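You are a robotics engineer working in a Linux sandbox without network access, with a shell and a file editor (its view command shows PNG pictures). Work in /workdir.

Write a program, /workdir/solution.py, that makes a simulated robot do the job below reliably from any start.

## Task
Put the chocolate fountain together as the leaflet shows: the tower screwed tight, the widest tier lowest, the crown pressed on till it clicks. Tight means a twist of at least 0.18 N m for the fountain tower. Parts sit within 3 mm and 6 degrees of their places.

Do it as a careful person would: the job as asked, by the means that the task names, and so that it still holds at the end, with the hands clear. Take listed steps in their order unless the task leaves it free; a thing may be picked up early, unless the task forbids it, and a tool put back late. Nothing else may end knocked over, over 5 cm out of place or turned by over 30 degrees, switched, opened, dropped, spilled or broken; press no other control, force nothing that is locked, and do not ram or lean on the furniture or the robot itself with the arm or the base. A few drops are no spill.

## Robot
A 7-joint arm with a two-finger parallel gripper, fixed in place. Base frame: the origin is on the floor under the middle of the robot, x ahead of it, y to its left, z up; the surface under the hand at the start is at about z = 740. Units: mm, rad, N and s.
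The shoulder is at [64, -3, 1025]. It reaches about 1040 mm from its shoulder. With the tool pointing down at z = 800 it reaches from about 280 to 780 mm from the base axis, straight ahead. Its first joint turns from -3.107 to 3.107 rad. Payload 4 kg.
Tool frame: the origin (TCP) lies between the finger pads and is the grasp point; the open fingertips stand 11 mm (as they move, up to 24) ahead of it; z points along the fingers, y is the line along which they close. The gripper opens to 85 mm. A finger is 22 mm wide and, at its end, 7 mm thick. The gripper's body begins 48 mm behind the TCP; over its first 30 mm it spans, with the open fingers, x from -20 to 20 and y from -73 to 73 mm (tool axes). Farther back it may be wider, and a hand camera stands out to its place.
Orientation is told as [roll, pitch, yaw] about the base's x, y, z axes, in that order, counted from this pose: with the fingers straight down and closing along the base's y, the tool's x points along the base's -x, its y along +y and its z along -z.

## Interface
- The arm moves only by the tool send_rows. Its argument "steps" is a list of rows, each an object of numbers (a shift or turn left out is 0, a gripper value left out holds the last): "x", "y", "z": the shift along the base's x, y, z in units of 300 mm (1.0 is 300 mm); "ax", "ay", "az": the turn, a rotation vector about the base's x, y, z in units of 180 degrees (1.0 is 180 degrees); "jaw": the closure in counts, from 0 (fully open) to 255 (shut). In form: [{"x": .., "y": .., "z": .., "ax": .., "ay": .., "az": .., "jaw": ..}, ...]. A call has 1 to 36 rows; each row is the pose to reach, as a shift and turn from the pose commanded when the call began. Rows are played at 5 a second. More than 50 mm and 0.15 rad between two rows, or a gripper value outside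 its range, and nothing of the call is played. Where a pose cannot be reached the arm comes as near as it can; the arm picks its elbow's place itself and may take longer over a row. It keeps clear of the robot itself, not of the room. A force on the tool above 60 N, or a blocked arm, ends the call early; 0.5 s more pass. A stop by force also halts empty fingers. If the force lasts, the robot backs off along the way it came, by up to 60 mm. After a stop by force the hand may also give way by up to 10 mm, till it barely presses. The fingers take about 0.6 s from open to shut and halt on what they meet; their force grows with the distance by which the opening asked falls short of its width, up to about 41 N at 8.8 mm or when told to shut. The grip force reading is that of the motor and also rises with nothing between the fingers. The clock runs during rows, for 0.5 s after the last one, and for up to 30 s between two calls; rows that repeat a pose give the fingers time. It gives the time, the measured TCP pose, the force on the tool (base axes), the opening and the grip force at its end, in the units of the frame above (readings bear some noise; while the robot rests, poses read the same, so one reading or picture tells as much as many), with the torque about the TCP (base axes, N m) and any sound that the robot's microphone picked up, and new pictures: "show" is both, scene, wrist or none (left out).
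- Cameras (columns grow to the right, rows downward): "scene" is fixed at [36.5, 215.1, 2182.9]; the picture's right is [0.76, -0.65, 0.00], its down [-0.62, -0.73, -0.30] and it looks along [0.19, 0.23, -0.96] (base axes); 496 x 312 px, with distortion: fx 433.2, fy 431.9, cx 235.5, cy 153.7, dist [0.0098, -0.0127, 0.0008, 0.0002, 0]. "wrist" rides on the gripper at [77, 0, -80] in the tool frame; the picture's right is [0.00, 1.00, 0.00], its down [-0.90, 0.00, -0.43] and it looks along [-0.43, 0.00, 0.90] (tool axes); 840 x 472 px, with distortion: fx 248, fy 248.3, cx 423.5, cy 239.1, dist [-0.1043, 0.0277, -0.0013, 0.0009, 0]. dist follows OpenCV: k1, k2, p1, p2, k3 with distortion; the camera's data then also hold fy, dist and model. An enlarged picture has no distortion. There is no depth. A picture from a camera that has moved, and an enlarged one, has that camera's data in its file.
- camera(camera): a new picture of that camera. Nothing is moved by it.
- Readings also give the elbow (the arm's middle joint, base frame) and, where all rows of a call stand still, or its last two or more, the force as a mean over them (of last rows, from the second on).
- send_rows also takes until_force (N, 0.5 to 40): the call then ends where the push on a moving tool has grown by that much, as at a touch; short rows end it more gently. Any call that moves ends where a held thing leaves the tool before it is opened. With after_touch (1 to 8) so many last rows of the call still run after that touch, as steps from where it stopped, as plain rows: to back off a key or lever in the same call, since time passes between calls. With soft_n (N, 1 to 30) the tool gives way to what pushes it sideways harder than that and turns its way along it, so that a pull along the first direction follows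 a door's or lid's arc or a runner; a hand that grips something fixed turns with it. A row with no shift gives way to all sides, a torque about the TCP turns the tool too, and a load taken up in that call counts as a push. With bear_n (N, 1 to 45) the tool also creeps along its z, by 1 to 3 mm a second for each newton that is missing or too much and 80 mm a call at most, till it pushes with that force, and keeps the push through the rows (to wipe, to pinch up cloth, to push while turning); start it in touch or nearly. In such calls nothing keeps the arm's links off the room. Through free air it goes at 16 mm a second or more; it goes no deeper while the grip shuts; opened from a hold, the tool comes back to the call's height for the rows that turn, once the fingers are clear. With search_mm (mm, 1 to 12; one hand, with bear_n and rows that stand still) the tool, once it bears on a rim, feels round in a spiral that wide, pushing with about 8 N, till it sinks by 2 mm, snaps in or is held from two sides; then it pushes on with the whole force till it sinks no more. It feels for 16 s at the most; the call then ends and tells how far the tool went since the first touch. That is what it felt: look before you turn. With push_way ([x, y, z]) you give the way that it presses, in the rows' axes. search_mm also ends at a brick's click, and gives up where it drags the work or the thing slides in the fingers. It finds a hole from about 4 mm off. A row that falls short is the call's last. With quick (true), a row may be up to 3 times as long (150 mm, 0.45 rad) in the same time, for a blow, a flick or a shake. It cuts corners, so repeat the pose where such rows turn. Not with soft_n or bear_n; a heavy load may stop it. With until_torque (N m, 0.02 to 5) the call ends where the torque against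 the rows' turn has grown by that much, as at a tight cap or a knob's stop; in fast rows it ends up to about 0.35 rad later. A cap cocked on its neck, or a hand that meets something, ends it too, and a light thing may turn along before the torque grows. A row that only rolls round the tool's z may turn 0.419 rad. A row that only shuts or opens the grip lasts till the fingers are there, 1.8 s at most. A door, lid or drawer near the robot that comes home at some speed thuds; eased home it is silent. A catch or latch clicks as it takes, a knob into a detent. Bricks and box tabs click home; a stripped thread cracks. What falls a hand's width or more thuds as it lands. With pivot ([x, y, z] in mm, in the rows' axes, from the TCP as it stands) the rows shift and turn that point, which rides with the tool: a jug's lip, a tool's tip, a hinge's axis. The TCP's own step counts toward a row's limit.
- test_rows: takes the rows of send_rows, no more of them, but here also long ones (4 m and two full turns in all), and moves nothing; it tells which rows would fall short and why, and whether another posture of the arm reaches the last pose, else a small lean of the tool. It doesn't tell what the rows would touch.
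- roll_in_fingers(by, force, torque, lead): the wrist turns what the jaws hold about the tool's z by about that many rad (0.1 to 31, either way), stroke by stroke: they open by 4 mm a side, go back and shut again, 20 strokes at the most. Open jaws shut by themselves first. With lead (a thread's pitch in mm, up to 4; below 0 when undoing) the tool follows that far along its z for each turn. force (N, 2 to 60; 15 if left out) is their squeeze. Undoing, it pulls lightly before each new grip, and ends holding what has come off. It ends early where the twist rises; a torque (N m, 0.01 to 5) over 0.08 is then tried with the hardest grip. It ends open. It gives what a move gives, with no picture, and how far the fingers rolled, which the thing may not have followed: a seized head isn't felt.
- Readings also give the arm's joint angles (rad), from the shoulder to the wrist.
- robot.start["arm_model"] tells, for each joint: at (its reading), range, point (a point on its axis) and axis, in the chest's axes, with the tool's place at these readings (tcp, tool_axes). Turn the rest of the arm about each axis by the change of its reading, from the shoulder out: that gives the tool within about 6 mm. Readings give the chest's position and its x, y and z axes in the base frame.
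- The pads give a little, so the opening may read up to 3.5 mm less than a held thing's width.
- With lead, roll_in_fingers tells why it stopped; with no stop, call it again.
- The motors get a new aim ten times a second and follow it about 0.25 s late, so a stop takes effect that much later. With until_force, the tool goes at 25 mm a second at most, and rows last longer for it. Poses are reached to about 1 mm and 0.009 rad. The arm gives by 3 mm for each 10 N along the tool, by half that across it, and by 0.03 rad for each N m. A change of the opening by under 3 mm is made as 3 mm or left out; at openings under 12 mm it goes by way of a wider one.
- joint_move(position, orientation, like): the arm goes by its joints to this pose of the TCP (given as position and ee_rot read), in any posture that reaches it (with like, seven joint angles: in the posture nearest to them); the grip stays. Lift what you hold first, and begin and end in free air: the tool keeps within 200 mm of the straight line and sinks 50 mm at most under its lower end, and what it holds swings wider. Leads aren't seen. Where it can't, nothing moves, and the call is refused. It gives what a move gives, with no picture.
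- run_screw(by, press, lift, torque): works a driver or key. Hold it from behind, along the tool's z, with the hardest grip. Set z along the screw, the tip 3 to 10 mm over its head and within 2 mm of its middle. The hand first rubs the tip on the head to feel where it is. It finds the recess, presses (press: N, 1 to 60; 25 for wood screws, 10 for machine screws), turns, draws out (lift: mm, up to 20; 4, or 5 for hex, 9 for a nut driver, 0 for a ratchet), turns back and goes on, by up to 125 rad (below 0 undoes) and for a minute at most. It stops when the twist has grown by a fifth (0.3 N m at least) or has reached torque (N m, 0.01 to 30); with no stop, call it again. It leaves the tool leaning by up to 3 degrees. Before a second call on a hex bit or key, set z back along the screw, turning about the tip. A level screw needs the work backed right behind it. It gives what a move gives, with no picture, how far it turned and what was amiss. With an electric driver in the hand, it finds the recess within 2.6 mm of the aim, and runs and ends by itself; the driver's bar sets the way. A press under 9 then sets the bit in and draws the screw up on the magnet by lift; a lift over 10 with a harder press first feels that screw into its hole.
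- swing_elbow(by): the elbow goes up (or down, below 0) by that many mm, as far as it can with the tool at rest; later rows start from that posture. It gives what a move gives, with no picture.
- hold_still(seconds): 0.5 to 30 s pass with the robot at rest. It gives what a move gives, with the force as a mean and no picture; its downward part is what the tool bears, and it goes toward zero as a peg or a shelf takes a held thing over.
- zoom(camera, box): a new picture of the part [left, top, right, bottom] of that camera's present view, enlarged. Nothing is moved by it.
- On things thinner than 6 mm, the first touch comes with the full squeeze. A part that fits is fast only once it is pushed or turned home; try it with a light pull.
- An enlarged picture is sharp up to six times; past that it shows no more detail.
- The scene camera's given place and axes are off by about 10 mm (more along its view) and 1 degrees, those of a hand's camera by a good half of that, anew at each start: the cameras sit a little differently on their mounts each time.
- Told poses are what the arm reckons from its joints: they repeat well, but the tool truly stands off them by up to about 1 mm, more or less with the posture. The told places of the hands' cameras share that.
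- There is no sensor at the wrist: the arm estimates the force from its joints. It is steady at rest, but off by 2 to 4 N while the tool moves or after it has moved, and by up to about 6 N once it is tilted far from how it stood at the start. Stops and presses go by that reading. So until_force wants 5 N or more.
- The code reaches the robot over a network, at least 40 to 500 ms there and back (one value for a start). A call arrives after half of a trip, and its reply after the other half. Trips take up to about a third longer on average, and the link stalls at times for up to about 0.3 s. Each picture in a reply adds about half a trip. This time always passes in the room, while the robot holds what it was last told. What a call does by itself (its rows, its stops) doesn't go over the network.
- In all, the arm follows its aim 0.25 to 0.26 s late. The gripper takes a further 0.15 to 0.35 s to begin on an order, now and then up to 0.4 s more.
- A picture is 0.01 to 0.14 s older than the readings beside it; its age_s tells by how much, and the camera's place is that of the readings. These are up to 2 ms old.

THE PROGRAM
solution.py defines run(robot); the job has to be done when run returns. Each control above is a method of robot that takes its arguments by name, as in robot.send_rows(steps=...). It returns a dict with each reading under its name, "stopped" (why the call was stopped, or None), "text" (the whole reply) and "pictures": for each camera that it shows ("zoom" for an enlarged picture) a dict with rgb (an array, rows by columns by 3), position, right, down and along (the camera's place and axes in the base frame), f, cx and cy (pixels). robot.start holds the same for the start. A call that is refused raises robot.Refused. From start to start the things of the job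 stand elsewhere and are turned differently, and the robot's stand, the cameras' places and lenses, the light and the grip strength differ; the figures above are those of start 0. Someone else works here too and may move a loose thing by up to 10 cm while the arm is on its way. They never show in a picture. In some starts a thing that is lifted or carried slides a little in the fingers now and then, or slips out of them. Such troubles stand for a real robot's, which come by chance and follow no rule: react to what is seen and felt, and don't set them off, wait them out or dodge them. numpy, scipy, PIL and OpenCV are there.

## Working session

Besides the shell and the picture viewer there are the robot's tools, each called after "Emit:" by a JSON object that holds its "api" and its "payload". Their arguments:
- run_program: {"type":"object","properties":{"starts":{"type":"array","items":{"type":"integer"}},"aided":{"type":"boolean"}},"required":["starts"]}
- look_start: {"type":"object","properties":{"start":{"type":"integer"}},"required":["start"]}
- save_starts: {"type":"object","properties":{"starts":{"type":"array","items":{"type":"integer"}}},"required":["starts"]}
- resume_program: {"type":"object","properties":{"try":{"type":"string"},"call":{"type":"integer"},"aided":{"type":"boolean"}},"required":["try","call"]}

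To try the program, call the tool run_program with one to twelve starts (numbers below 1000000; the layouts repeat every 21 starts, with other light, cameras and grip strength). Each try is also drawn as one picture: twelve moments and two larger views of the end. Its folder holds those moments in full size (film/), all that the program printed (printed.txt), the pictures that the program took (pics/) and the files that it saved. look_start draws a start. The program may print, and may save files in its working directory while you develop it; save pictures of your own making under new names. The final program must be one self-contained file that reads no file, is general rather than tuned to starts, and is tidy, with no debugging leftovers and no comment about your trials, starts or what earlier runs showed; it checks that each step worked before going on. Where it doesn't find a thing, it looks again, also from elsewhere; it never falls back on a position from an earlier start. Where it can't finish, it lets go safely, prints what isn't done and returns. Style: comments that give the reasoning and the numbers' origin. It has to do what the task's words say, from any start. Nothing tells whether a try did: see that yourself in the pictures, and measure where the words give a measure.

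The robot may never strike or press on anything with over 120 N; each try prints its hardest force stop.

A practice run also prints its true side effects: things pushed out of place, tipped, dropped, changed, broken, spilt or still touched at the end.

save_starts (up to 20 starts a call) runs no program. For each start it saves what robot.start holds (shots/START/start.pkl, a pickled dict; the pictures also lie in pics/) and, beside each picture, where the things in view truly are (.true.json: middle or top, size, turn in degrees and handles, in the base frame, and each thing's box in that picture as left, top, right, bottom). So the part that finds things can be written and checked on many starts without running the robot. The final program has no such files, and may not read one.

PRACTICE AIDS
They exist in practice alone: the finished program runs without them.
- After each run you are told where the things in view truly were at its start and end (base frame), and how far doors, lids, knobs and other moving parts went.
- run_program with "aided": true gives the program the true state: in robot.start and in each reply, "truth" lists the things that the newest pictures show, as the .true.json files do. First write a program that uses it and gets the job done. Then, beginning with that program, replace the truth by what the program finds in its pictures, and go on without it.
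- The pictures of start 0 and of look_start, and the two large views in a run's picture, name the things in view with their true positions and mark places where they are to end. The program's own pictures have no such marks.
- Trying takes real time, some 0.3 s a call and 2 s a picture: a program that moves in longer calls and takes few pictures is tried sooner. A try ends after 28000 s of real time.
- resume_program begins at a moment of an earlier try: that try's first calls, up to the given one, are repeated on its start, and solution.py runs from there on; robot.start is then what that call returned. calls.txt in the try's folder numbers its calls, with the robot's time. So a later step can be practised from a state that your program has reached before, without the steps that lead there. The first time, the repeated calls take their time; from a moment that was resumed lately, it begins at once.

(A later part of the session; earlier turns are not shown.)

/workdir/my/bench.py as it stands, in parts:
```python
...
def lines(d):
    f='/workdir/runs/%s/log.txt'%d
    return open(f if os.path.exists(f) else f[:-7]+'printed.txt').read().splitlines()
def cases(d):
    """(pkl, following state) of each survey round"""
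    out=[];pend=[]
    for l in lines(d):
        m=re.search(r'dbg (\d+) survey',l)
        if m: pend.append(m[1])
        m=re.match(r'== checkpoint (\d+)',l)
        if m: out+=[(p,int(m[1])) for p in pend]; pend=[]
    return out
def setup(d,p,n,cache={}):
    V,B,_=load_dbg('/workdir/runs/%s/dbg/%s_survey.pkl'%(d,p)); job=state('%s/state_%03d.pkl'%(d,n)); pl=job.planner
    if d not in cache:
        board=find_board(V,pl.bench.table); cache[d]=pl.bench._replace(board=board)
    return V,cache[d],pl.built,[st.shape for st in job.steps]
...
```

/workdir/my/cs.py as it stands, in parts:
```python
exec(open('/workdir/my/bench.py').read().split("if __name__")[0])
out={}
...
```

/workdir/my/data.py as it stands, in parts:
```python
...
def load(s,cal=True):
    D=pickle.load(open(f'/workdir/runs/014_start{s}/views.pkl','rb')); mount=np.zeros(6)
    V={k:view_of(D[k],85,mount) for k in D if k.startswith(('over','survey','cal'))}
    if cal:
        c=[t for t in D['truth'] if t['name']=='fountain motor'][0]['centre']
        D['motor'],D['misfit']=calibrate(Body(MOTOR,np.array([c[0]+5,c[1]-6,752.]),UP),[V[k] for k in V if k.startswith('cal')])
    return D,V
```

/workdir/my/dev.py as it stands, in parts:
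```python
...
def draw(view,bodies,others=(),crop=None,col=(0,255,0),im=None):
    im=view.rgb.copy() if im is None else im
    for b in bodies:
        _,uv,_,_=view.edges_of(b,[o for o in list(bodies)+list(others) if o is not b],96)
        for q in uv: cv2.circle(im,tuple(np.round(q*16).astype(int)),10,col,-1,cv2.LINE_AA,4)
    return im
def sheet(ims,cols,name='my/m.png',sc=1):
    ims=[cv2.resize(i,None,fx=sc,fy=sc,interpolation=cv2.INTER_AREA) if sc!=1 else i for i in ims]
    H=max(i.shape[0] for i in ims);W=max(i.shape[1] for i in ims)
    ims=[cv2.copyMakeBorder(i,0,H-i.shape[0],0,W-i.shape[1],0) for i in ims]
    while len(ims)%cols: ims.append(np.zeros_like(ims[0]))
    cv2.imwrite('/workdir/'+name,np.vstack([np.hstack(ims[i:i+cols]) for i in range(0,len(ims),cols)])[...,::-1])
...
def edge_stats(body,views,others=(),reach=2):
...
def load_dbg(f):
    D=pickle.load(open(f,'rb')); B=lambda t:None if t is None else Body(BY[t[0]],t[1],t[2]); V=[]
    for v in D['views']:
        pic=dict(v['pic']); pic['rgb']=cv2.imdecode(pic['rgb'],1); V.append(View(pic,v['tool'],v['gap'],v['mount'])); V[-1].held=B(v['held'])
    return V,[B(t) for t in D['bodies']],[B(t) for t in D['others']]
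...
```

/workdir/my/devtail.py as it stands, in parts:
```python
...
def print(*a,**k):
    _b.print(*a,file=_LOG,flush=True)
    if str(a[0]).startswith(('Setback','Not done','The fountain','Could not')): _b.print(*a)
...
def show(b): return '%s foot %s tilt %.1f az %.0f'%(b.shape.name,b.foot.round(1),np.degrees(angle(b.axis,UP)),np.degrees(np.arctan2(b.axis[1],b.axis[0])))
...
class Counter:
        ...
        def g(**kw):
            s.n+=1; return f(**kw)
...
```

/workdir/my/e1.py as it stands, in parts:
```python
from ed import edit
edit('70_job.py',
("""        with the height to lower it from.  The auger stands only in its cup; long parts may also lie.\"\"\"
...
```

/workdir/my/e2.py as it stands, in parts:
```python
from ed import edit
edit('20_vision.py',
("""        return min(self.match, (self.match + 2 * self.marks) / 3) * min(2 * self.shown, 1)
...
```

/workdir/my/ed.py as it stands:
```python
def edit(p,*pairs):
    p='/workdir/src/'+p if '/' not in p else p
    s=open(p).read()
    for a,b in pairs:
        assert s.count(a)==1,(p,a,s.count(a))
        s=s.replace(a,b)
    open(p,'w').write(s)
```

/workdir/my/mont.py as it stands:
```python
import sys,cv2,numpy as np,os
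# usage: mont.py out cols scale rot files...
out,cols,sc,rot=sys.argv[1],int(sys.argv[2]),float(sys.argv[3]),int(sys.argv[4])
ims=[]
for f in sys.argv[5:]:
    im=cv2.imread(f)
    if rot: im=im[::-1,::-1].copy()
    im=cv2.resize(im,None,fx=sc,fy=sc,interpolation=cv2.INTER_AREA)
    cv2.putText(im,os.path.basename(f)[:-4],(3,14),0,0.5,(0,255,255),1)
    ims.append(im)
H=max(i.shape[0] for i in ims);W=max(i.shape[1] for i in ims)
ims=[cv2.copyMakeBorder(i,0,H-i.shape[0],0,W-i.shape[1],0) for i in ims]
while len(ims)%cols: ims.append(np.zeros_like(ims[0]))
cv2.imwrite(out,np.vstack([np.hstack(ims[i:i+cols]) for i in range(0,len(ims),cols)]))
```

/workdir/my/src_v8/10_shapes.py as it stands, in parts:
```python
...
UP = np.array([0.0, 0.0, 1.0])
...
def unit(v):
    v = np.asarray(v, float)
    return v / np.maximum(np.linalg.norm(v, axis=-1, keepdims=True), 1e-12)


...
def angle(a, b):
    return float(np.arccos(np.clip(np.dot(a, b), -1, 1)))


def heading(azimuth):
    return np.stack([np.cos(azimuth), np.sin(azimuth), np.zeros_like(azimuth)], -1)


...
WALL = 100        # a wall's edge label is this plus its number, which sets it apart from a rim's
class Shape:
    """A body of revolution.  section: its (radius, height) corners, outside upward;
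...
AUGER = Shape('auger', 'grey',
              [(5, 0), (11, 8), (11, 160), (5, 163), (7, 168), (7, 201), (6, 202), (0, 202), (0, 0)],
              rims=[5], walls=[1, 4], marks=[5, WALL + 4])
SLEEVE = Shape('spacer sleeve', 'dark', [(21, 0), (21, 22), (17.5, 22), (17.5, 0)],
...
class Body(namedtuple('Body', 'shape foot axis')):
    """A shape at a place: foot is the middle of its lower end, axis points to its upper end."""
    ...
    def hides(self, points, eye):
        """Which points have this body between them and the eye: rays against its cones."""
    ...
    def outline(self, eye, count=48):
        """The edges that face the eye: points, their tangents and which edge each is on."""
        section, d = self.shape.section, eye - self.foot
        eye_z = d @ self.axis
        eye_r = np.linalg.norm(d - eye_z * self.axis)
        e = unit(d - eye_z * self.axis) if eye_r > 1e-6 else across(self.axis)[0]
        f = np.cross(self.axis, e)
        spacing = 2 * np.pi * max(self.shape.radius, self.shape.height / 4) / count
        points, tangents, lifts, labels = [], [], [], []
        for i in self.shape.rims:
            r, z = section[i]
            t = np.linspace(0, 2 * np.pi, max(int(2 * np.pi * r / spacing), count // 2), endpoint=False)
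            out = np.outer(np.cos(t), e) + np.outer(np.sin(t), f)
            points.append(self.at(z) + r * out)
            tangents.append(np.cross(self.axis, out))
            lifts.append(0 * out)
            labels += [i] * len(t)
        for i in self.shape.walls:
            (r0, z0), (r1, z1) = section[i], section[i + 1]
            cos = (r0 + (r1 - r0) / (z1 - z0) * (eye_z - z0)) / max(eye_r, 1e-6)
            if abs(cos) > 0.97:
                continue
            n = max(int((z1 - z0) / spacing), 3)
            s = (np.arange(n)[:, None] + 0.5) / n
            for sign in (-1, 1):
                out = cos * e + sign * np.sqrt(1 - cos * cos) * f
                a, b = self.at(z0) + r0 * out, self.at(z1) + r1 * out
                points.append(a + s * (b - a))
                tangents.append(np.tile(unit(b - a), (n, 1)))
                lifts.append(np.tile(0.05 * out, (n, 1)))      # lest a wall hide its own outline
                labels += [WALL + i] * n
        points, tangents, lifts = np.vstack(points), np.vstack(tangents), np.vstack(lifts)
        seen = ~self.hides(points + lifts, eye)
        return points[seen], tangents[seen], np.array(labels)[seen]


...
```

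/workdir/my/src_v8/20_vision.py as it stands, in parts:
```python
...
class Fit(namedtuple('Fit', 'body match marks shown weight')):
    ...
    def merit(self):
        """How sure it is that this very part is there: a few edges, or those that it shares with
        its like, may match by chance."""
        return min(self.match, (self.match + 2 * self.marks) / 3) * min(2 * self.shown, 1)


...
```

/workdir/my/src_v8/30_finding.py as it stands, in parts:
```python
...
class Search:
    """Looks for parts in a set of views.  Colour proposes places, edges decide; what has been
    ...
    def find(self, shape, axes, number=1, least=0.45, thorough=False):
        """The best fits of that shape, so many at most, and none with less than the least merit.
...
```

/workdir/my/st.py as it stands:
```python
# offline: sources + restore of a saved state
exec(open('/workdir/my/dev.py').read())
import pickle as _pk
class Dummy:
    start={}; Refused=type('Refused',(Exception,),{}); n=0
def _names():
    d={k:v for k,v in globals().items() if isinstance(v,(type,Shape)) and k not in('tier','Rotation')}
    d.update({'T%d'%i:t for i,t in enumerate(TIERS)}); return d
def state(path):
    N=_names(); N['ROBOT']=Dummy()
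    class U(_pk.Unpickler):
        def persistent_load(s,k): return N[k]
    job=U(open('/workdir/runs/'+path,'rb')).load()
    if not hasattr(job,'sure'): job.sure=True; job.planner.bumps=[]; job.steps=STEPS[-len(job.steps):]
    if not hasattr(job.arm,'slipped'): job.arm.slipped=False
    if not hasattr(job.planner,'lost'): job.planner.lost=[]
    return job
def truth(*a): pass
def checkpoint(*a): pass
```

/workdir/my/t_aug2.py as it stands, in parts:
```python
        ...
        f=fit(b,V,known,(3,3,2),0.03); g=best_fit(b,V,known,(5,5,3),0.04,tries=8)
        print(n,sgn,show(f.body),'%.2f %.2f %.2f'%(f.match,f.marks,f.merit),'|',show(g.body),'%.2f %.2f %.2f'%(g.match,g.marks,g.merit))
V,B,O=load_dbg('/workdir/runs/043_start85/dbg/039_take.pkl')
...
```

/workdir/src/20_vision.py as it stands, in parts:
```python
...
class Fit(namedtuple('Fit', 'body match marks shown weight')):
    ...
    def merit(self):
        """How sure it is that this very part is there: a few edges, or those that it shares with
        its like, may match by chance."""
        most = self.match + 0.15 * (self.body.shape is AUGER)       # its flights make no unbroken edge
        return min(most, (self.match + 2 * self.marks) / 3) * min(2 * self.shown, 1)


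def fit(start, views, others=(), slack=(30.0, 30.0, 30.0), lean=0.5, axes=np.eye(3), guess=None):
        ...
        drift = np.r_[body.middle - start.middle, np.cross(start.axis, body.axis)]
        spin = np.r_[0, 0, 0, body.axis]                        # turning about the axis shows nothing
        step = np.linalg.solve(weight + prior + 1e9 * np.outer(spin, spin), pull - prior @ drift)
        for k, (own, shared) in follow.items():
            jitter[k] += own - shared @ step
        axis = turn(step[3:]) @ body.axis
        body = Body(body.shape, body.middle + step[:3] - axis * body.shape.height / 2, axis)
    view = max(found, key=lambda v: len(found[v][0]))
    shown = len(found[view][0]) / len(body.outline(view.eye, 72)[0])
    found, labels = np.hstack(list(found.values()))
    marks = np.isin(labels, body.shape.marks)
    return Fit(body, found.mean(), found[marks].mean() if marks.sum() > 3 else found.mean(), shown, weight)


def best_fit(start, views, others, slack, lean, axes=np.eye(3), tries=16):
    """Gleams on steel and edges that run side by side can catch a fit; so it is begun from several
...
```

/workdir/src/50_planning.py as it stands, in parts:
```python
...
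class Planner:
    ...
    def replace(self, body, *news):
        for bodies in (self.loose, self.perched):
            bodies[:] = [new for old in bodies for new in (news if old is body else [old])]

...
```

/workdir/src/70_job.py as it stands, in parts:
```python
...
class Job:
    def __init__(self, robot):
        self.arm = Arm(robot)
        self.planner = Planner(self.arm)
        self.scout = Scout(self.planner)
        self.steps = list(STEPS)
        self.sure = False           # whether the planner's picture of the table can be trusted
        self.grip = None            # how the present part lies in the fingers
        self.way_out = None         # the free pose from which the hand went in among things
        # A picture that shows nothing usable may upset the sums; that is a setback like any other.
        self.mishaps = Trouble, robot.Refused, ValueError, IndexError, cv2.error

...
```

```bash
cd /workdir; python3 my/mont.py my/m.png 2 0.8 0 runs/046_start97/dbg/037_take0.jpg runs/046_start97/dbg/036_survey0.jpg runs/046_start97/dbg/039_take0.jpg runs/046_start95/dbg/043_held0.jpg; ls runs/046_start95/dbg | grep -E "^04[0-6].*jpg"; grep -h "^grip auger True" runs/038_*/log.txt runs/042_*/log.txt runs/043_*/log.txt runs/046_*/log.txt | awk '{print $6}' | sort | uniq -c
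```

```text
040_held0.jpg
041_held0.jpg
042_guide0.jpg
042_guide1.jpg
043_held0.jpg
044_held0.jpg
045_held0.jpg
046_held0.jpg
     32 -30.0
     12 15.0
     14 75.0
     31 90.0
```

View /workdir/my/m.png

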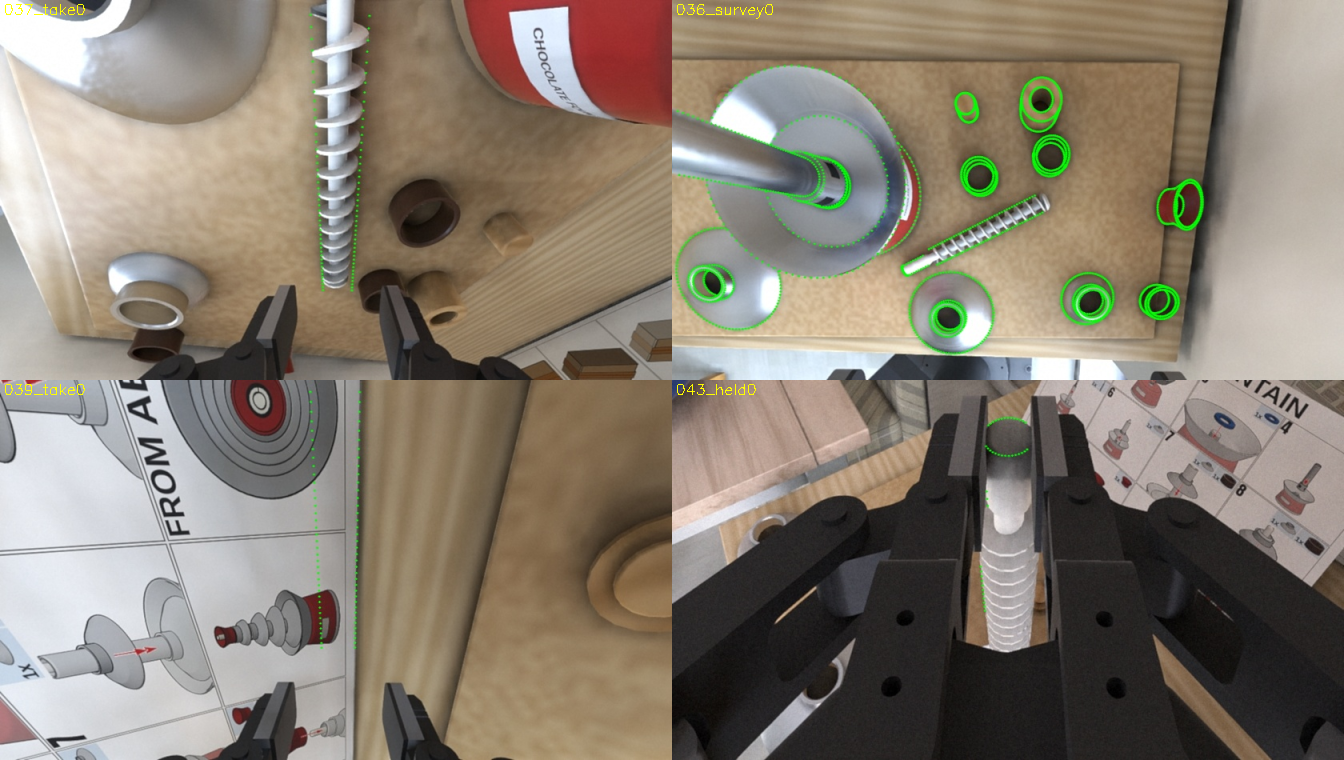

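```bash
cd /workdir; grep -c "^grip auger True [0-9.]* tilt \(75\|90\)" runs/038_*/log.txt runs/042_*/log.txt | grep -v ":0"; for s in 84 85 90 93 94 96; do echo "=== $s"; grep -A200 "DROP auger" runs/046_start$s/log.txt | grep -E "LANDED|found|^grip|seen|down|search|part off|Setback|held" | grep -v "dbg" | cut -c1-130; done
```

```text
runs/038_start52/log.txt:1
=== 84
LANDED spiral auger [468.0, 448.0, 763.0] [749.0, 778.0] tilt 90
Setback: practice drop of the auger.
  found auger foot [386.5 346.  762.7] tilt 87.9 az 52 0.67
grip auger True 6.86 tilt 90.0 [-197.      0.     18.08] open 23
  seen auger foot [383.6 349.3 761.7] tilt 87.7 az 52 moved [-2.61  3.   -0.51] 0.45 0.57 1.0
Setback: the auger is no longer where it was.
  found auger foot [535.2 521.5 785. ] tilt 97.7 az -131 0.7
grip auger False 3.55 tilt 75.0 [-96.59   0.    38.69] open 40
  seen auger foot [527.4 528.1 782.3] tilt 96.0 az -128 moved [-3.75  2.75  0.31] 0.6 0.94 0.79
  seen auger foot [527.3 528.3 781.1] tilt 95.3 az -128 moved [-0.06  0.08 -0.08] 0.57 0.87 0.79
  held [ 5.43 -1.59 15.85] [0.38 5.23 1.35] y 0.39 0.02 0.78 1.0
  held [-0.17  0.22 -0.44] [-0.04 -0.2  -0.12] y 0.39 0.02 0.83 0.99
  down stopped in row 14: the force o [0.91 0.93 1.49]
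grip auger True 1.7 tilt 75.0 [-188.81    0.     63.67] open 32
  seen auger foot [522.  454.3 752.2] tilt 0.1 az -67 moved [-0.43 -1.85  0.19] 0.83 0.69 0.98
  seen auger foot [521.7 454.1 752. ] tilt 0.1 az -17 moved [-0.1  -0.18 -0.17] 0.85 0.77 0.97
  held [-1.03 -0.71 -0.68] [ 0.06 -0.42  0.22] y 0.55 -0.0 0.86 0.71
  held [ 1.42 -0.58  0.31] [0.06 0.48 0.21] y 0.35 0.0 0.83 0.73
  held [ 1.25 -0.27  0.44] [0.03 0.45 0.12] y 0.29 0.0 0.84 0.82
  down stopped in row 13: the force o [-0.46  0.66  1.72]
  part off [0.13 0.78 1.72] tilt 0.17
=== 85
LANDED spiral auger [446.0, 482.0, 853.0] [752.0, 954.0] tilt 0
Setback: practice drop of the auger.
  found auger foot [445.3 483.4 754.4] tilt 0.8 az -96 0.79
grip auger True 1.52 tilt -30.0 [ 98.51   0.   183.71] open 32
  seen auger foot [446.  481.3 752.3] tilt 0.8 az -72 moved [ 1.33 -2.08 -2.06] 0.74 0.57 1.0
  seen auger foot [446.  480.9 750.8] tilt 0.4 az -100 moved [-0.57  0.21 -1.47] 0.75 0.6 1.0
  held [ 0.76  0.56 -1.23] [ 0.72  1.57 -0.42] y 0.93 0.02 0.82 0.78
  held [-0.59  0.14  0.53] [-0.17 -0.83  0.09] y 0.74 0.02 0.73 0.42
  held [ 0.7   0.16 -0.45] [ 0.02  0.45 -0.  ] y 0.92 0.02 0.78 0.61
  down stopped in row 13: the force o [-0.26 -0.29 -0.16]
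  part off [-0.55  0.22 -0.13] tilt 0.16
=== 90
LANDED spiral auger [472.0, 403.0, 763.0] [749.0, 777.0] tilt 90
Setback: practice drop of the auger.
  found auger foot [512.9 494.2 766.1] tilt 89.8 az -116 0.68
grip auger True 3.77 tilt 75.0 [-187.56    0.     68.33] open 32
  seen auger foot [519.6 491.3 763.6] tilt 89.5 az -118 moved [ 3.21 -1.14 -1.91] 0.73 0.65 1.0
  seen auger foot [519.8 492.  763.2] tilt 89.7 az -118 moved [ 0.16  0.76 -0.86] 0.75 0.7 0.99
  held [-1.53 -1.38 -2.36] [ 0.13 -1.21  0.51] y 0.24 0.01 0.74 0.65
  held [-0.01 -0.04 -0.15] [-0.04  0.03 -0.16] y -0.1 0.0 0.88 0.84
  held [ 0.19 -0.24 -0.02] [0.02 0.04 0.07] y -0.21 0.0 0.87 0.83
  down stopped in row 14: the force o [ 0.28 -0.01 -0.78]
  part off [ 1.11  1.78 -0.61] tilt 0.57
=== 93
LANDED spiral auger [656.0, 73.0, 853.0] [752.0, 954.0] tilt 0
Setback: practice drop of the auger.
  found auger foot [655.5  71.2 753.7] tilt 0.1 az -151 0.8
grip auger True 1.4 tilt -30.0 [ 98.51   0.   183.71] open 32
  seen auger foot [656.   71.4 752.7] tilt 0.2 az -106 moved [ 0.47 -0.16 -0.98] 0.8 0.71 1.0
  seen auger foot [656.   70.4 751.7] tilt 0.5 az 87 moved [ 0.11  0.34 -0.99] 0.78 0.67 1.0
  held [-1.09  0.17 -1.1 ] [-0.03  0.86  0.01] y 0.68 -0.0 0.8 0.8
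  held [-1.96 -0.07 -1.13] [-0.07 -0.71  0.05] y 0.47 -0.0 0.8 0.76
  held [-0.68 -0.13 -0.28] [ 0.05 -0.5  -0.03] y 0.43 -0.0 0.77 0.5
  down stopped in row 5: the force on [-0.48 -0.07  3.76]
  part off [ 0.21 -0.34  3.76] tilt 0.21
=== 94
LANDED spiral auger [444.0, 382.0, 763.0] [750.0, 777.0] tilt 90
Setback: practice drop of the auger.
  found auger foot [472.1 477.5 776.5] tilt 94.5 az -107 0.82
grip auger True 5.59 tilt 90.0 [-193.      0.     18.08] open 32
  seen auger foot [473.7 478.8 767.8] tilt 91.0 az -107 moved [ 0.67  1.19 -2.45] 0.66 0.74 1.0
  seen auger foot [473.9 478.8 763.4] tilt 89.8 az -107 moved [ 0.03  0.04 -2.21] 0.75 0.8 1.0
  held [-0.17  0.29 -3.78] [-0.   -1.2  -0.14] y 0.72 -0.0 0.8 0.72
  held [ 0.25  0.21 -2.17] [ 0.   -0.61 -0.14] y 0.7 -0.01 0.86 0.83
  held [-0. -0. -0.] [-0.  0.  0.] y 0.7 -0.01 0.86 0.83
  down stopped in row 13: the force o [-0.4  -0.4  -0.27]
  part off [-0.5   0.47 -0.2 ] tilt 0.25
=== 96
LANDED spiral auger [435.0, 451.0, 763.0] [747.0, 779.0] tilt 90
Setback: practice drop of the auger.
  found auger foot [472.1 357.3 776.2] tilt 94.1 az 113 0.85
grip auger True 4.49 tilt 90.0 [-193.      0.     18.08] open 32
  seen auger foot [477.1 359.1 771. ] tilt 91.8 az 115 moved [ 2.74  1.04 -1.09] 0.62 0.72 0.98
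  seen auger foot [476.8 359.2 767.3] tilt 90.7 az 115 moved [-0.25  0.13 -1.72] 0.68 0.77 1.0
  held [-0.02  1.92  0.58] [ 0.   -0.01 -0.52] y 0.34 -0.0 0.71 0.71
  held [-0.28  0.49 -0.29] [-0.   -0.24 -0.07] y 0.7 -0.0 0.69 0.62
  held [0. 0. 0.] [-0. -0. -0.] y 0.7 -0.0 0.65 0.58
  down stopped in row 14: the force o [ 0.09  0.07 -0.36]
  part off [-0.18  0.4  -0.32] tilt 0.13
```

```bash
cd /workdir; cat > my/t_aug3.py <<'EOF'
exec(open('/workdir/my/bench.py').read())
MODE=sys.argv[1]
if 'B' in MODE:
    CORE=Shape('auger','grey',[(7.5,0),(11,4.5),(11,7),(5,10),(5,163),(7,168),(7,201),(6,202),(0,202),(0,0)],rims=[0,1,6],walls=[3,5],marks=[6,WALL+5])
    _o=Body.outline
    def outline(self,eye,count=48):
        if self.shape is AUGER and abs(self.axis[2])<0.5 and abs(unit(eye-self.middle)@self.axis)<0.6:
            p,t,l=_o(self._replace(shape=CORE),eye,count)
            return p,t,np.select([l==6,l==WALL+5,l==WALL+3],[5,WALL+4,WALL+1],l)
        return _o(self,eye,count)
    Body.outline=outline
def cases2(d):
    T=None; out=[]; pend=[]
    for l in lines(d):
        m=re.match(r'  TRUTH spiral auger \[(.*?)\] .* tilt (\d+) yaw (.*)',l)
        if m: T=(np.array(eval(m[1])),int(m[2]),float(m[3]))
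        m=re.search(r'dbg (\d+) survey',l)
        if m and T is not None and T[1]>60: pend.append((m[1],T))
        m=re.match(r'== checkpoint (\d+)',l)
        if m: out+=[(p,T,int(m[1])) for p,T in pend]; pend=[]
    return out
for d in sys.argv[2:]:
    for p,T,n in cases2(d)[:2]:
        V,B,_=load_dbg('/workdir/runs/%s/dbg/%s_survey.pkl'%(d,p)); pl=state('%s/state_%03d.pkl'%(d,n)).planner
        known=[b for b in B if b.shape is not AUGER]
        S=Search(V,pl.bench,known); t=time.time()
        keep=S.keep; ALL=[]
        S.keep=lambda fits,n,pos:(ALL.extend(fits),keep(fits,n,pos))[1]
        F=S.find(AUGER,[UP,*heading(np.arange(24)*np.pi/24)],1,0.3)
        if not F: print(d,p,'none'); continue
        f=F[0]; oth=[g for g in ALL if np.linalg.norm(g.body.middle-T[0])>25 or g.body.axis@f.body.axis<0]
        print(d,p,T[0],T[1:],'| E',(f.body.middle-T[0]).round(0),show(f.body)[-18:],'m %.2f k %.2f merit %.2f'%(f.match,f.marks,f.merit),'next %.2f'%max([g.merit for g in oth]+[0]),flush=True)
EOF
R="043_start84 043_start85 043_start90 046_start84 046_start90 046_start94 046_start95 046_start96 046_start97"; nproc; (python3 my/t_aug3.py A $R > my/oA.txt 2>&1 & python3 my/t_aug3.py B $R > my/oB.txt 2>&1; wait); cat my/oA.txt; echo; cat my/oB.txt
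```

```text
2
043_start84 036 [378. 422. 763.] (90, -77.0) | E [ 0. -0.  3.]  tilt 88.1 az -167 m 0.72 k 0.97 merit 0.87 next 0.62
043_start85 038 [415. 426. 763.] (90, -11.0) | E [-2. -1.  6.]  tilt 95.8 az -101 m 0.54 k 0.92 merit 0.69 next 0.62
043_start85 040 [415. 426. 763.] (90, -11.0) | E [-2. -1.  5.]  tilt 94.9 az -100 m 0.53 k 0.91 merit 0.68 next 0.64
043_start90 051 [431. 441. 763.] (90, 104.0) | E [-1. -1.  4.]  tilt 87.7 az -165 m 0.66 k 0.98 merit 0.81 next 0.67
046_start84 032 [468. 448. 763.] (90, 141.0) | E [-19. -22.   3.] 7] tilt 87.9 az 52 m 0.57 k 0.71 merit 0.67 next 0.67
046_start84 034 [468. 448. 763.] (90, 141.0) | E [ 1. -2.  8.]  tilt 97.7 az -131 m 0.55 k 0.92 merit 0.70 next 0.63
046_start90 032 [472. 403. 763.] (90, -28.0) | E [-3.  0.  3.]  tilt 89.8 az -116 m 0.53 k 0.92 merit 0.68 next 0.64
046_start94 032 [444. 382. 763.] (90, -17.0) | E [-1. -1.  5.]  tilt 94.5 az -107 m 0.67 k 0.97 merit 0.82 next 0.70
046_start95 032 [460. 264. 763.] (90, -79.0) | E [ 0. -1.  4.]  tilt 87.6 az -168 m 0.65 k 0.88 merit 0.80 next 0.63
046_start95 048 [677. 218. 779.] (76, 44.0) | E [ 35. -40. -14.] ] tilt 87.5 az 125 m 0.54 k 0.63 merit 0.60 next 0.60
046_start96 032 [435. 451. 763.] (90, 25.0) | E [-3. -1.  6.] ] tilt 94.1 az 113 m 0.70 k 0.93 merit 0.85 next 0.58
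046_start97 036 [382. 255. 763.] (90, -108.0) | E [-2.  0.  8.] ] tilt 96.9 az 162 m 0.66 k 0.89 merit 0.81 next 0.55
046_start97 038 [382. 255. 763.] (90, -108.0) | E [-2.  0.  4.] ] tilt 93.6 az 162 m 0.67 k 0.88 merit 0.81 next 0.59

043_start84 036 [378. 422. 763.] (90, -77.0) | E [-1. -0.  3.]  tilt 92.9 az -167 m 0.84 k 0.97 merit 0.93 next 0.63
043_start85 038 [415. 426. 763.] (90, -11.0) | E [-2. -5.  6.]  tilt 96.0 az -100 m 0.67 k 0.88 merit 0.81 next 0.38
043_start85 040 [415. 426. 763.] (90, -11.0) | E [-2. -4.  6.]  tilt 95.4 az -100 m 0.69 k 0.90 merit 0.83 next 0.46
043_start90 051 [431. 441. 763.] (90, 104.0) | E [-1. -0.  1.]  tilt 91.1 az -166 m 0.83 k 0.97 merit 0.92 next 0.61
046_start84 032 [468. 448. 763.] (90, 141.0) | E [-2. -1.  2.]  tilt 91.4 az -129 m 0.79 k 0.94 merit 0.89 next 0.55
046_start84 034 [468. 448. 763.] (90, 141.0) | E [-1. -1.  3.]  tilt 91.7 az -129 m 0.80 k 0.87 merit 0.85 next 0.60
046_start90 032 [472. 403. 763.] (90, -28.0) | E [-0. -1.  3.]  tilt 89.8 az -118 m 0.82 k 0.94 merit 0.90 next 0.67
046_start94 032 [444. 382. 763.] (90, -17.0) | E [ 0. -1.  4.]  tilt 94.2 az -107 m 0.85 k 0.97 merit 0.93 next 0.68
046_start95 032 [460. 264. 763.] (90, -79.0) | E [-1. -0.  1.]  tilt 91.1 az -169 m 0.76 k 0.89 merit 0.85 next 0.65
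046_start95 048 [677. 218. 779.] (76, 44.0) | E [  2. -22. -12.] ] tilt 87.4 az -53 m 0.42 k 0.40 merit 0.41 next 0.56
046_start96 032 [435. 451. 763.] (90, 25.0) | E [-1. -1.  1.] ] tilt 90.0 az 115 m 0.73 k 0.93 merit 0.86 next 0.55
046_start97 036 [382. 255. 763.] (90, -108.0) | E [-1. -0.  6.] ] tilt 94.8 az 162 m 0.80 k 0.88 merit 0.85 next 0.63
046_start97 038 [382. 255. 763.] (90, -108.0) | E [-1. -1.  6.] ] tilt 94.7 az 162 m 0.82 k 0.87 merit 0.85 next 0.63
```

```bash
cd /workdir; cat > my/t_aug4.py <<'EOF'
exec(open('/workdir/my/bench.py').read())
CORE=Shape('auger','grey',[(7.5,0),(11,4.5),(11,7),(5,10),(5,163),(7,168),(7,201),(6,202),(0,202),(0,0)],rims=[0,1,6],walls=[0,3,5],marks=[6,WALL+5])
ims=[]
for d,p,c,az in [('043_start85','039',[415,426,763],-101),('046_start94','033',[444,382,763],-107),('046_start96','033',[435,451,763],115),('046_start90','033',[472,403,763],-118),('046_start95','034',[460,264,763],-169),('043_start84','038',[378,422,763],-167)]:
    V,B,O=load_dbg('/workdir/runs/%s/dbg/%s_take.pkl'%(d,p))
    ax=heading(np.radians(az)); b=Body(CORE,np.array(c,float)-101*ax,ax)
    f=best_fit(b,V,O,(3,3,0.3),(0.003,0.003,0.03))
    print(d,show(f.body),f.body.middle,'%.2f %.2f %.2f'%(f.match,f.marks,f.shown)); edge_stats(f.body,V,O)
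    im=draw(V[0],[f.body],O); ims.append(cv2.resize(im[:472,330:520],None,fx=1.3,fy=1.3,interpolation=cv2.INTER_CUBIC))
sheet(ims,6)
EOF
python3 my/t_aug4.py
```

```text
043_start85 auger foot [434.9 526.8 763. ] tilt 89.9 az -101 [415.83 427.62 763.14] 0.60 0.84 1.00
   edge 0 [7.5 0. ] ->  [ 6.55 -0.15] n 48 inl 0.77 str 0.56
   edge 1 [11.   4.5] ->  [11.33  5.19] n 25 inl 0.76 str 0.34
   edge 6 [  7. 201.] ->  [  6.76 202.56] n 23 inl 1.00 str 0.44
   edge 100 [7.5 0. ] ->  [ 7.89 -0.3 ] n 6 inl 1.00 str 0.45
   edge 103 [ 5. 10.] ->  [ 4.97 10.  ] n 92 inl 0.68 str 0.16
   edge 105 [  7. 168.] ->  [  7.01 168.  ] n 18 inl 1.00 str 0.41
046_start94 auger foot [474.  479.  762.7] tilt 89.9 az -107 [444.36 382.45 762.9 ] 0.53 0.70 1.00
   edge 1 [11.   4.5] ->  [10.63  4.17] n 23 inl 0.96 str 0.34
   edge 6 [  7. 201.] ->  [  7.06 200.75] n 33 inl 0.67 str 0.09
   edge 103 [ 5. 10.] ->  [ 5.04 10.  ] n 92 inl 0.50 str 0.09
   edge 105 [  7. 168.] ->  [  7.04 168.  ] n 18 inl 1.00 str 0.64
046_start96 auger foot [476.7 358.2 763. ] tilt 90.0 az 114 [435.13 450.2  763.01] 0.43 0.67 0.89
   edge 1 [11.   4.5] ->  [10.72  4.99] n 4 inl 1.00 str 0.38
   edge 6 [  7. 201.] ->  [  7.03 200.97] n 31 inl 0.68 str 0.13
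   edge 103 [ 5. 10.] ->  [ 5.22 10.  ] n 92 inl 0.32 str 0.05
   edge 105 [  7. 168.] ->  [  7.2 168. ] n 18 inl 1.00 str 0.56
046_start90 auger foot [520.5 492.4 762.9] tilt 90.0 az -118 [472.71 403.42 763.  ] 0.48 0.63 1.00
   edge 1 [11.   4.5] ->  [10.9   4.31] n 23 inl 1.00 str 0.42
   edge 6 [  7. 201.] ->  [  7.16 200.79] n 35 inl 0.57 str 0.27
   edge 103 [ 5. 10.] ->  [ 5. 10.] n 92 inl 0.32 str 0.10
   edge 105 [  7. 168.] ->  [  7.07 168.  ] n 18 inl 1.00 str 0.73
046_start95 auger foot [558.1 283.9 763.2] tilt 90.0 az -169 [459.1  264.04 763.13] 0.74 0.87 1.00
   edge 0 [7.5 0. ] ->  [8.09 0.83] n 9 inl 1.00 str 0.36
   edge 1 [11.   4.5] ->  [11.03  4.15] n 23 inl 0.78 str 0.31
   edge 6 [  7. 201.] ->  [  6.14 201.24] n 25 inl 0.96 str 0.54
   edge 100 [7.5 0. ] ->  [ 7.65 -0.12] n 6 inl 1.00 str 0.32
   edge 103 [ 5. 10.] ->  [ 5.13 10.  ] n 92 inl 0.74 str 0.21
   edge 105 [  7. 168.] ->  [  7.08 168.  ] n 18 inl 1.00 str 0.75
043_start84 auger foot [475.9 444.7 763.1] tilt 90.0 az -167 [377.5  421.93 763.05] 0.72 0.83 1.00
   edge 0 [7.5 0. ] ->  [ 7.54 -0.02] n 3 inl 1.00 str 0.31
   edge 1 [11.   4.5] ->  [11.23  4.59] n 23 inl 0.61 str 0.27
   edge 6 [  7. 201.] ->  [  6.19 201.24] n 25 inl 0.96 str 0.41
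   edge 103 [ 5. 10.] ->  [ 5.14 10.  ] n 92 inl 0.71 str 0.25
   edge 105 [  7. 168.] ->  [  7.11 168.  ] n 18 inl 1.00 str 0.76
```

View /workdir/my/m.png

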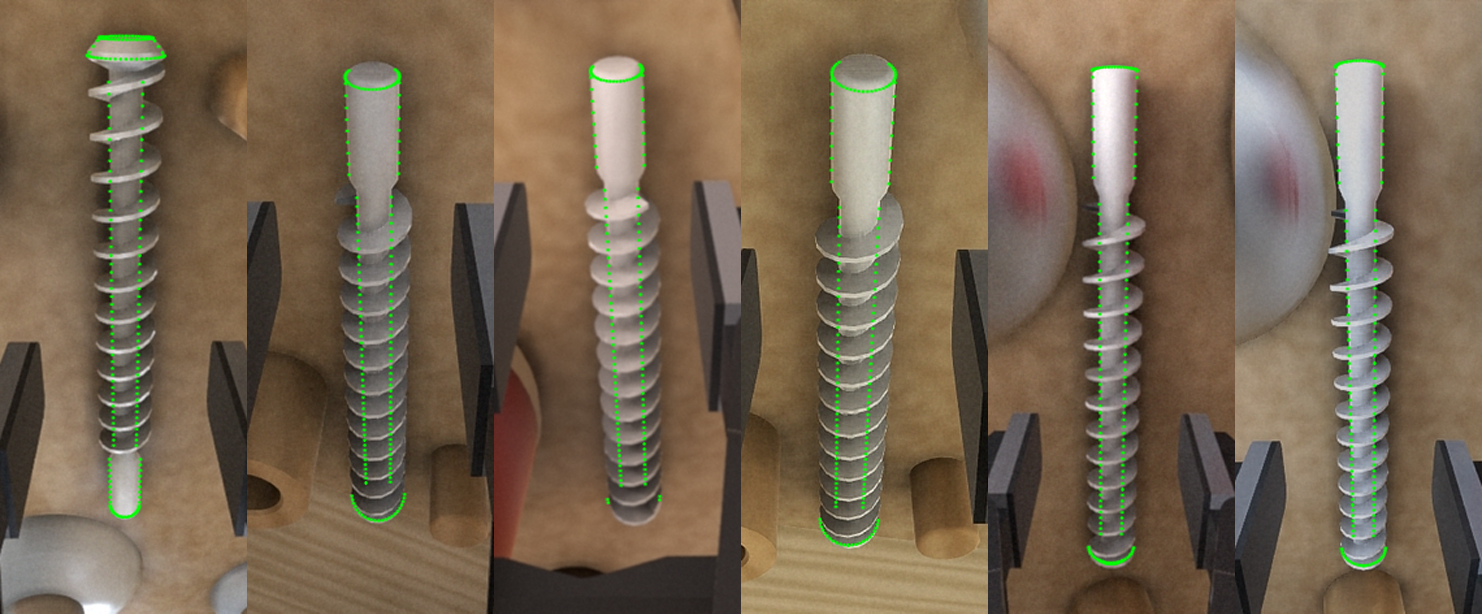

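```bash
cd /workdir; cat > my/t_aug5.py <<'EOF'
exec(open('/workdir/my/bench.py').read())
out={}
for d in sorted(glob.glob('/workdir/runs/042_*')+glob.glob('/workdir/runs/046_*')):
    for f in sorted(glob.glob(d+'/dbg/*_take.pkl')+glob.glob(d+'/dbg/*_held.pkl')+glob.glob(d+'/dbg/*_check.pkl')):
        D=pickle.load(open(f,'rb'))
        if D['bodies'][0][0]!='auger': continue
        V,B,O=load_dbg(f); b=B[0]; kind=f.split('_')[-1][:-4]
        if kind=='held': g=best_fit(b,V,O,slack=(3,2,3),lean=(0.03,0.08,0.03),axes=V[0].tool[1])
        elif kind=='take': g=best_fit(b,V,O,slack=(4,4,2),lean=0.05)
        else: g=best_fit(b,V,O,slack=(1.5,1.5,5),lean=0.03,tries=8)
        out[f[len('/workdir/runs/'):-4].replace('/dbg/',' ')]=(g.body.foot,g.body.top,g.match,g.marks,np.degrees(angle(g.body.axis,UP)),np.degrees(angle(g.body.axis,unit(V[0].eye-g.body.middle))))
pickle.dump(out,open(sys.argv[1],'wb'))
EOF
time python3 my/t_aug5.py my/a_old.pkl; cd my; cat > e4.py <<'EOF'
from ed import edit
edit('10_shapes.py',
("""              [(5, 0), (11, 8), (11, 160), (5, 163), (7, 168), (7, 201), (6, 202), (0, 202), (0, 0)],
              rims=[5], walls=[1, 4], marks=[5, WALL + 4])""",
"""              [(7.5, 0), (11, 4.5), (11, 160), (5, 163), (7, 168), (7, 201), (6, 202), (0, 202), (0, 0)],
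              rims=[1, 5], walls=[1, 4], marks=[5, WALL + 4])"""),
("""                lifts.append(np.tile(0.05 * out, (n, 1)))      # lest a wall hide its own outline
""","""                outs.append(np.tile(out, (n, 1)))
"""),
("""        points, tangents, lifts, labels = [], [], [], []""","""        points, tangents, outs, labels = [], [], [], []"""),
("""            lifts.append(0 * out)""","""            outs.append(0 * out)"""),
("""        points, tangents, lifts = np.vstack(points), np.vstack(tangents), np.vstack(lifts)
        seen = ~self.hides(points + lifts, eye)
        return points[seen], tangents[seen], np.array(labels)[seen]
""","""        points, tangents, outs, labels = np.vstack(points), np.vstack(tangents), np.vstack(outs), np.array(labels)
        seen = ~self.hides(points + 0.05 * outs, eye)       # lest a wall hide its own outline
        if self.shape is AUGER:         # from the side one sees between its flights, and the core's outline is 6 mm in
            points -= 6 * outs * ((labels == WALL + 1) & (np.abs(unit(eye - points) @ self.axis) < 0.5))[:, None]
        return points[seen], tangents[seen], labels[seen]
"""))
edit('20_vision.py',
("""        most = self.match + 0.15 * (self.body.shape is AUGER)       # its flights make no unbroken edge
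        return min(most, (self.match""","""        return min(self.match, (self.match"""),
("""    shown = len(found[view][0]) / len(body.outline(view.eye, 72)[0])
""","""    shown = len(found[view][0]) / max(len(body.outline(view.eye, 72)[0]), 40)       # end on, there may be none
"""))
edit('70_job.py',
("Trouble, robot.Refused, ValueError, IndexError, cv2.error","Trouble, robot.Refused, ValueError, LookupError, ArithmeticError, cv2.error"))
EOF
python3 e4.py; cd ..; python3 my/t_aug5.py my/a_new.pkl; python3 - <<'EOF'
import pickle,numpy as np
np.set_printoptions(precision=1,suppress=True)
A=pickle.load(open('my/a_old.pkl','rb'));B=pickle.load(open('my/a_new.pkl','rb'))
import collections
S=collections.defaultdict(list)
for k in A:
    a,b=A[k],B[k]; kind=k.split('_')[-1]+('L' if a[4]>45 else 'U')
    S[kind].append((a[2],b[2],np.linalg.norm(a[0]-b[0]),np.linalg.norm(a[1]-b[1])))
    if np.linalg.norm(a[0]-b[0])>2.5 or b[2]<a[2]-0.08: print(k,'tilt %.1f>%.1f view %.0f'%(a[4],b[4],a[5]),'match %.2f>%.2f'%(a[2],b[2]),'foot',b[0]-a[0],'z %.0f'%b[0][2])
for k,v in S.items(): v=np.array(v); print(k,len(v),'match %.2f > %.2f min %.2f > %.2f'%(*v.mean(0)[:2],*v.min(0)[:2]),'dfoot %.1f dtop %.1f'%tuple(np.median(v,0)[2:]))
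EOF
```

```text
042_start71 032_held tilt 2.2>0.7 view 38 match 0.72>0.77 foot [-1.8 -2.4 -1.3] z 1060
042_start71 034_held tilt 1.7>0.7 view 39 match 0.69>0.76 foot [-1.8 -2.3 -2.9] z 1059
042_start71 035_held tilt 0.2>1.2 view 38 match 0.68>0.76 foot [-1.3 -1.8 -2.5] z 1058
042_start71 036_held tilt 0.3>1.2 view 38 match 0.71>0.77 foot [-1.5 -1.9 -1.1] z 1059
042_start75 035_check tilt 0.6>0.5 view 7 match 0.78>0.66 foot [0.1 0.1 4. ] z 865
046_start84 033_take tilt 87.6>85.1 view 39 match 0.46>0.44 foot [ 3.1  0.7 -5.4] z 756
046_start84 035_take tilt 95.6>89.4 view 53 match 0.62>0.75 foot [  0.5  -5.  -16.5] z 765
046_start84 036_take tilt 95.7>89.7 view 41 match 0.54>0.75 foot [  2.2  -4.7 -18.1] z 764
046_start93 036_held tilt 1.3>0.1 view 41 match 0.81>0.81 foot [-0.9 -2.5 -0.9] z 1063
046_start93 038_held tilt 1.4>0.1 view 41 match 0.78>0.78 foot [-0.9 -2.5 -0.9] z 1062
046_start95 044_held tilt 0.1>2.6 view 25 match 0.77>0.78 foot [-1.3  5.3  3.3] z 1064
046_start97 037_take tilt 97.7>90.6 view 71 match 0.48>0.66 foot [ -2.4   0.7 -15.5] z 769
046_start97 039_take tilt 94.2>94.7 view 92 match 0.60>0.55 foot [-4.8 -5.3 -0.3] z 764
046_start97 040_take tilt 94.5>94.0 view 91 match 0.60>0.46 foot [ 0.2  0.6 -1.3] z 763
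046_start97 047_take tilt 95.3>92.0 view 46 match 0.36>0.36 foot [ 0.2 -3.  -7.5] z 771
046_start97 049_take tilt 87.0>88.3 view 43 match 0.47>0.41 foot [ 0.4 -1.1  2.9] z 762
takeU 49 match 0.77 > 0.78 min 0.45 > 0.45 dfoot 0.1 dtop 0.0
heldU 74 match 0.79 > 0.81 min 0.47 > 0.46 dfoot 1.0 dtop 0.8
checkU 23 match 0.66 > 0.66 min 0.53 > 0.53 dfoot 0.0 dtop 0.0
takeL 23 match 0.59 > 0.61 min 0.24 > 0.20 dfoot 1.5 dtop 0.6
heldL 6 match 0.76 > 0.78 min 0.65 > 0.73 dfoot 0.1 dtop 0.1
real	1m22.657s
user	1m19.316s
sys	0m0.767s
```

```bash
cd /workdir; grep -A32 "^grip auger" runs/042_start71/log.txt | cut -c1-140 | grep -v -E "vantage|route"; python3 - <<'EOF'
import pickle,numpy as np
np.set_printoptions(precision=1,suppress=True)
A=pickle.load(open('my/a_old.pkl','rb'));B=pickle.load(open('my/a_new.pkl','rb'))
for k in A:
    if k.startswith('042_start71'): print(k,A[k][0],A[k][1],'|',B[k][0],B[k][1])
EOF
```

```text
grip auger True 1.81 tilt -30.0 [ 98.51   0.   183.71] open 32
  seen auger foot [567.8 414.5 752.1] tilt 0.4 az 3 moved [ 0.79 -1.47 -0.08] 0.77 0.67 0.92
    [dbg 029 take]
  seen auger foot [568.5 414.  751.9] tilt 0.3 az 21 moved [ 0.47 -0.3  -0.19] 0.72 0.59 0.93
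    [dbg 030 take]
  gap 13.6 44.0 [1.9, 1.7, 4.8]
  touch stopped in row 7: the force on the tool  [ -0.5   0.4 -34.2] [-0.5, 2.1, 0.5] [-0.22, 0.18, -0.13]
  lifted [ 3.43 -0.57 62.13]
  held [-0.23  0.38 -0.53] [-0.19  0.46  0.11] y 0.14 -0.01 0.71 0.46
    [dbg 031 held]
  held [-3.6  -1.58  1.76] [ 0.43 -2.   -0.24] y -0.57 0.0 0.71 0.81
    [dbg 032 held]
  guide [ 1.07 -1.39  1.16] 0.88 0.24
    [dbg 033 guide]
  held [-0. -0.  0.] [ 0. -0. -0.] y -0.57 0.0 0.72 0.7
    [dbg 034 held]
  TRUTH fountain motor [308.0, 487.0, 806.0] [752.0, 860.0] tilt 0 yaw -46.0
  TRUTH spiral auger [307.0, 487.0, 1151.0] [1050.0, 1252.0] tilt 0 yaw 36.0
  touch stopped in row 13: the force on the tool [ 0.07 -0.12 10.07] [1.4, -0.5, 1.5] [-0.2, 0.29, -0.07]
  touch stopped in row 5: the force on the tool  [-0.23  0.18 10.17] [1.0, -1.0, 2.9] [-0.2, 0.38, -0.03]
  down stopped in row 5: the force on [-0.23  0.18  4.17]
  part off [0.3  0.39 4.19] tilt 0.16
  TRUTH fountain motor [308.0, 487.0, 806.0] [752.0, 860.0] tilt 0 yaw -46.0
  TRUTH spiral auger [308.0, 487.0, 961.0] [860.0, 1062.0] tilt 0 yaw 36.0
  held [ 0. -0.  0.] [ 0. -0. -0.] y -0.57 0.0 0.67 0.71
    [dbg 035 held]
  TRUTH fountain motor [308.0, 487.0, 806.0] [752.0, 860.0] tilt 0 yaw -46.0
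  TRUTH spiral auger [308.0, 487.0, 1151.0] [1050.0, 1253.0] tilt 0 yaw 36.0
  touch stopped in row 12: the force on the tool [-0.23 -0.02 10.27] [2.1, -0.6, 3.2] [-0.11, 0.37, 0.08]
  touch stopped in row 4: the force on the tool  [-0.33  0.48 10.27] [1.1, 1.1, 3.9] [-0.33, 0.26, -0.02]
042_start71 029_take [568.5 414.  752.1] [569.2 414.6 954.1] | [568.4 414.1 752.1] [569.2 414.6 954.1]
042_start71 030_take [567.7 414.5 753.2] [570.9 413.6 955.1] | [567.6 414.6 753.2] [570.9 413.6 955.1]
042_start71 031_held [568.4 414.4 813.6] [ 571.   413.2 1015.5] | [567.4 415.1 813.3] [ 571.8  412.7 1015.2]
042_start71 032_held [ 310.   488.8 1061.4] [ 303.8  483.9 1263.3] | [ 308.1  486.4 1060.1] [ 305.6  486.1 1262.1]
042_start71 034_held [ 310.7  488.8 1062.1] [ 305.8  485.2 1264.1] | [ 308.9  486.4 1059.2] [ 306.5  486.4 1261.2]
042_start71 035_held [ 307.8  485.6 1060.6] [ 307.2  485.2 1262.6] | [ 306.5  483.8 1058.1] [ 308.9  487.1 1260.1]
042_start71 036_held [ 306.   486.4 1060.5] [ 304.9  486.2 1262.4] | [ 304.4  484.5 1059.4] [ 306.5  488.3 1261.3]
042_start71 037_held [ 304.6  489.4 1060.7] [ 305.5  488.9 1262.7] | [ 304.5  487.6 1060. ] [ 305.7  490.6 1261.9]
042_start71 039_held [ 304.7  489.1 1059.7] [ 305.8  489.4 1261.7] | [ 304.6  487.6 1059.1] [ 305.9  490.7 1261.1]
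042_start71 040_held [ 306.8  486.4 1060.2] [ 307.5  488.3 1262.1] | [ 306.8  484.7 1059.6] [ 307.6  489.6 1261.5]
042_start71 041_check [307.3 485.4 859.8] [ 308.2  487.  1061.8] | [307.3 485.4 859.8] [ 308.2  487.  1061.8]
```

```bash
cd /workdir; cat > my/t_aug6.py <<'EOF'
exec(open('/workdir/my/bench.py').read())
A=pickle.load(open('my/a_old.pkl','rb'));N=pickle.load(open('my/a_new.pkl','rb'))
for d in sorted(glob.glob('/workdir/runs/042_*')):
    d=d.split('/')[-1]; L=lines(d); k0=[i for i,l in enumerate(L) if l.startswith('grip auger')][-1]
    last=None; T=None
    for l in L[k0:]:
        m=re.search(r'dbg (\d+) held',l)
        if m: last=m[1]
        m=re.match(r'  TRUTH spiral auger \[(.*?)\] \[(.*?)\] tilt (\d+)',l)
        if m and T is None: T=(eval(m[1]),int(m[3]))
        m=re.match(r'  TRUTH fountain motor \[(.*?)\]',l)
        if m: M=np.array(eval(m[1]))
        if 'part off' in l: break
    key='%s %s_held'%(d,last); V,B,O=load_dbg('/workdir/runs/%s/dbg/%s_held.pkl'%(d,last))
    b=B[0]; e=unit((V[0].eye-b.foot)*[1,1,0]); s=np.cross(UP,e)
    F=lambda v:'(%.1f %.1f %.1f)'%(v@e,v@s,v[2])
    print(d,L[k0].split()[5],l.strip()[:32],'| old-used',F(A[key][0]-b.foot),'new-used',F(N[key][0]-b.foot),'top',F(N[key][1]-b.top),'true mid-motor',F(np.array(T[0])-M-[0,0,345]),T[1])
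EOF
python3 my/t_aug6.py
```

```text
042_start68 15.0 part off [-0.21  0.57  0.61] til | old-used (0.0 -0.1 0.0) new-used (-0.1 -0.1 -0.5) top (0.2 -0.0 -0.5) true mid-motor (-1.0 -0.0 4.0) 0
042_start69 -30.0 part off [-0.37  0.33  2.11] til | old-used (-0.3 -0.2 0.0) new-used (0.9 -0.1 -0.3) top (-0.8 -0.0 -0.3) true mid-motor (1.0 -0.3 2.0) 0
042_start70 15.0 part off [ 0.32 -0.15 -1.31] til | old-used (-0.0 -0.0 0.1) new-used (-0.5 0.0 2.1) top (1.2 -0.0 2.1) true mid-motor (0.1 -1.0 5.0) 1
042_start71 -30.0 part off [0.3  0.39 4.19] tilt 0 | old-used (-0.5 -0.0 1.7) new-used (2.4 0.2 -1.2) top (-2.7 -0.1 -1.1) true mid-motor (0.7 -0.8 0.0) 0
042_start72 -30.0 part off [-0.8  -0.48  1.11] til | old-used (0.1 -0.0 0.0) new-used (1.8 -0.0 -0.6) top (-1.3 -0.0 -0.6) true mid-motor (1.3 -0.6 2.0) 0
042_start73 -30.0 part off [0.72 0.3  1.79] tilt 0 | old-used (0.1 0.0 -0.0) new-used (0.3 0.0 -0.1) top (-0.2 -0.0 -0.1) true mid-motor (1.4 0.3 2.0) 1
042_start74 15.0 part off [ 0.59 -0.31  2.03] til | old-used (-0.1 0.0 0.3) new-used (-0.0 -0.0 -0.7) top (-0.0 0.1 -0.7) true mid-motor (0.7 -0.8 2.0) 0
042_start75 15.0 part off [0.27 0.4  1.1 ] tilt 0 | old-used (-0.1 0.0 0.3) new-used (-0.6 0.0 1.0) top (0.6 -0.1 1.0) true mid-motor (-1.4 -0.0 4.0) 0
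042_start76 -30.0 part off [1.33 0.91 2.33] tilt 0 | old-used (-0.1 -0.0 0.3) new-used (1.6 -0.1 -0.4) top (-1.6 -0.0 -0.4) true mid-motor (1.5 -1.7 2.0) 0
042_start77 -30.0 part off [0.29 0.49 1.91] tilt 0 | old-used (-0.7 0.0 0.5) new-used (1.6 -0.0 -0.3) top (-0.8 0.1 -0.3) true mid-motor (0.6 0.8 2.0) 1
042_start78 -30.0 part off [-0.02  1.52  1.17] til | old-used (0.1 -0.0 -0.1) new-used (0.7 -0.0 -0.3) top (-0.7 0.0 -0.3) true mid-motor (2.2 0.3 3.0) 1
042_start79 -30.0 part off [ 0.29 -0.1   0.91] til | old-used (0.2 0.0 -0.1) new-used (0.2 -0.0 1.6) top (0.4 0.1 1.6) true mid-motor (0.5 -1.3 4.0) 1
```

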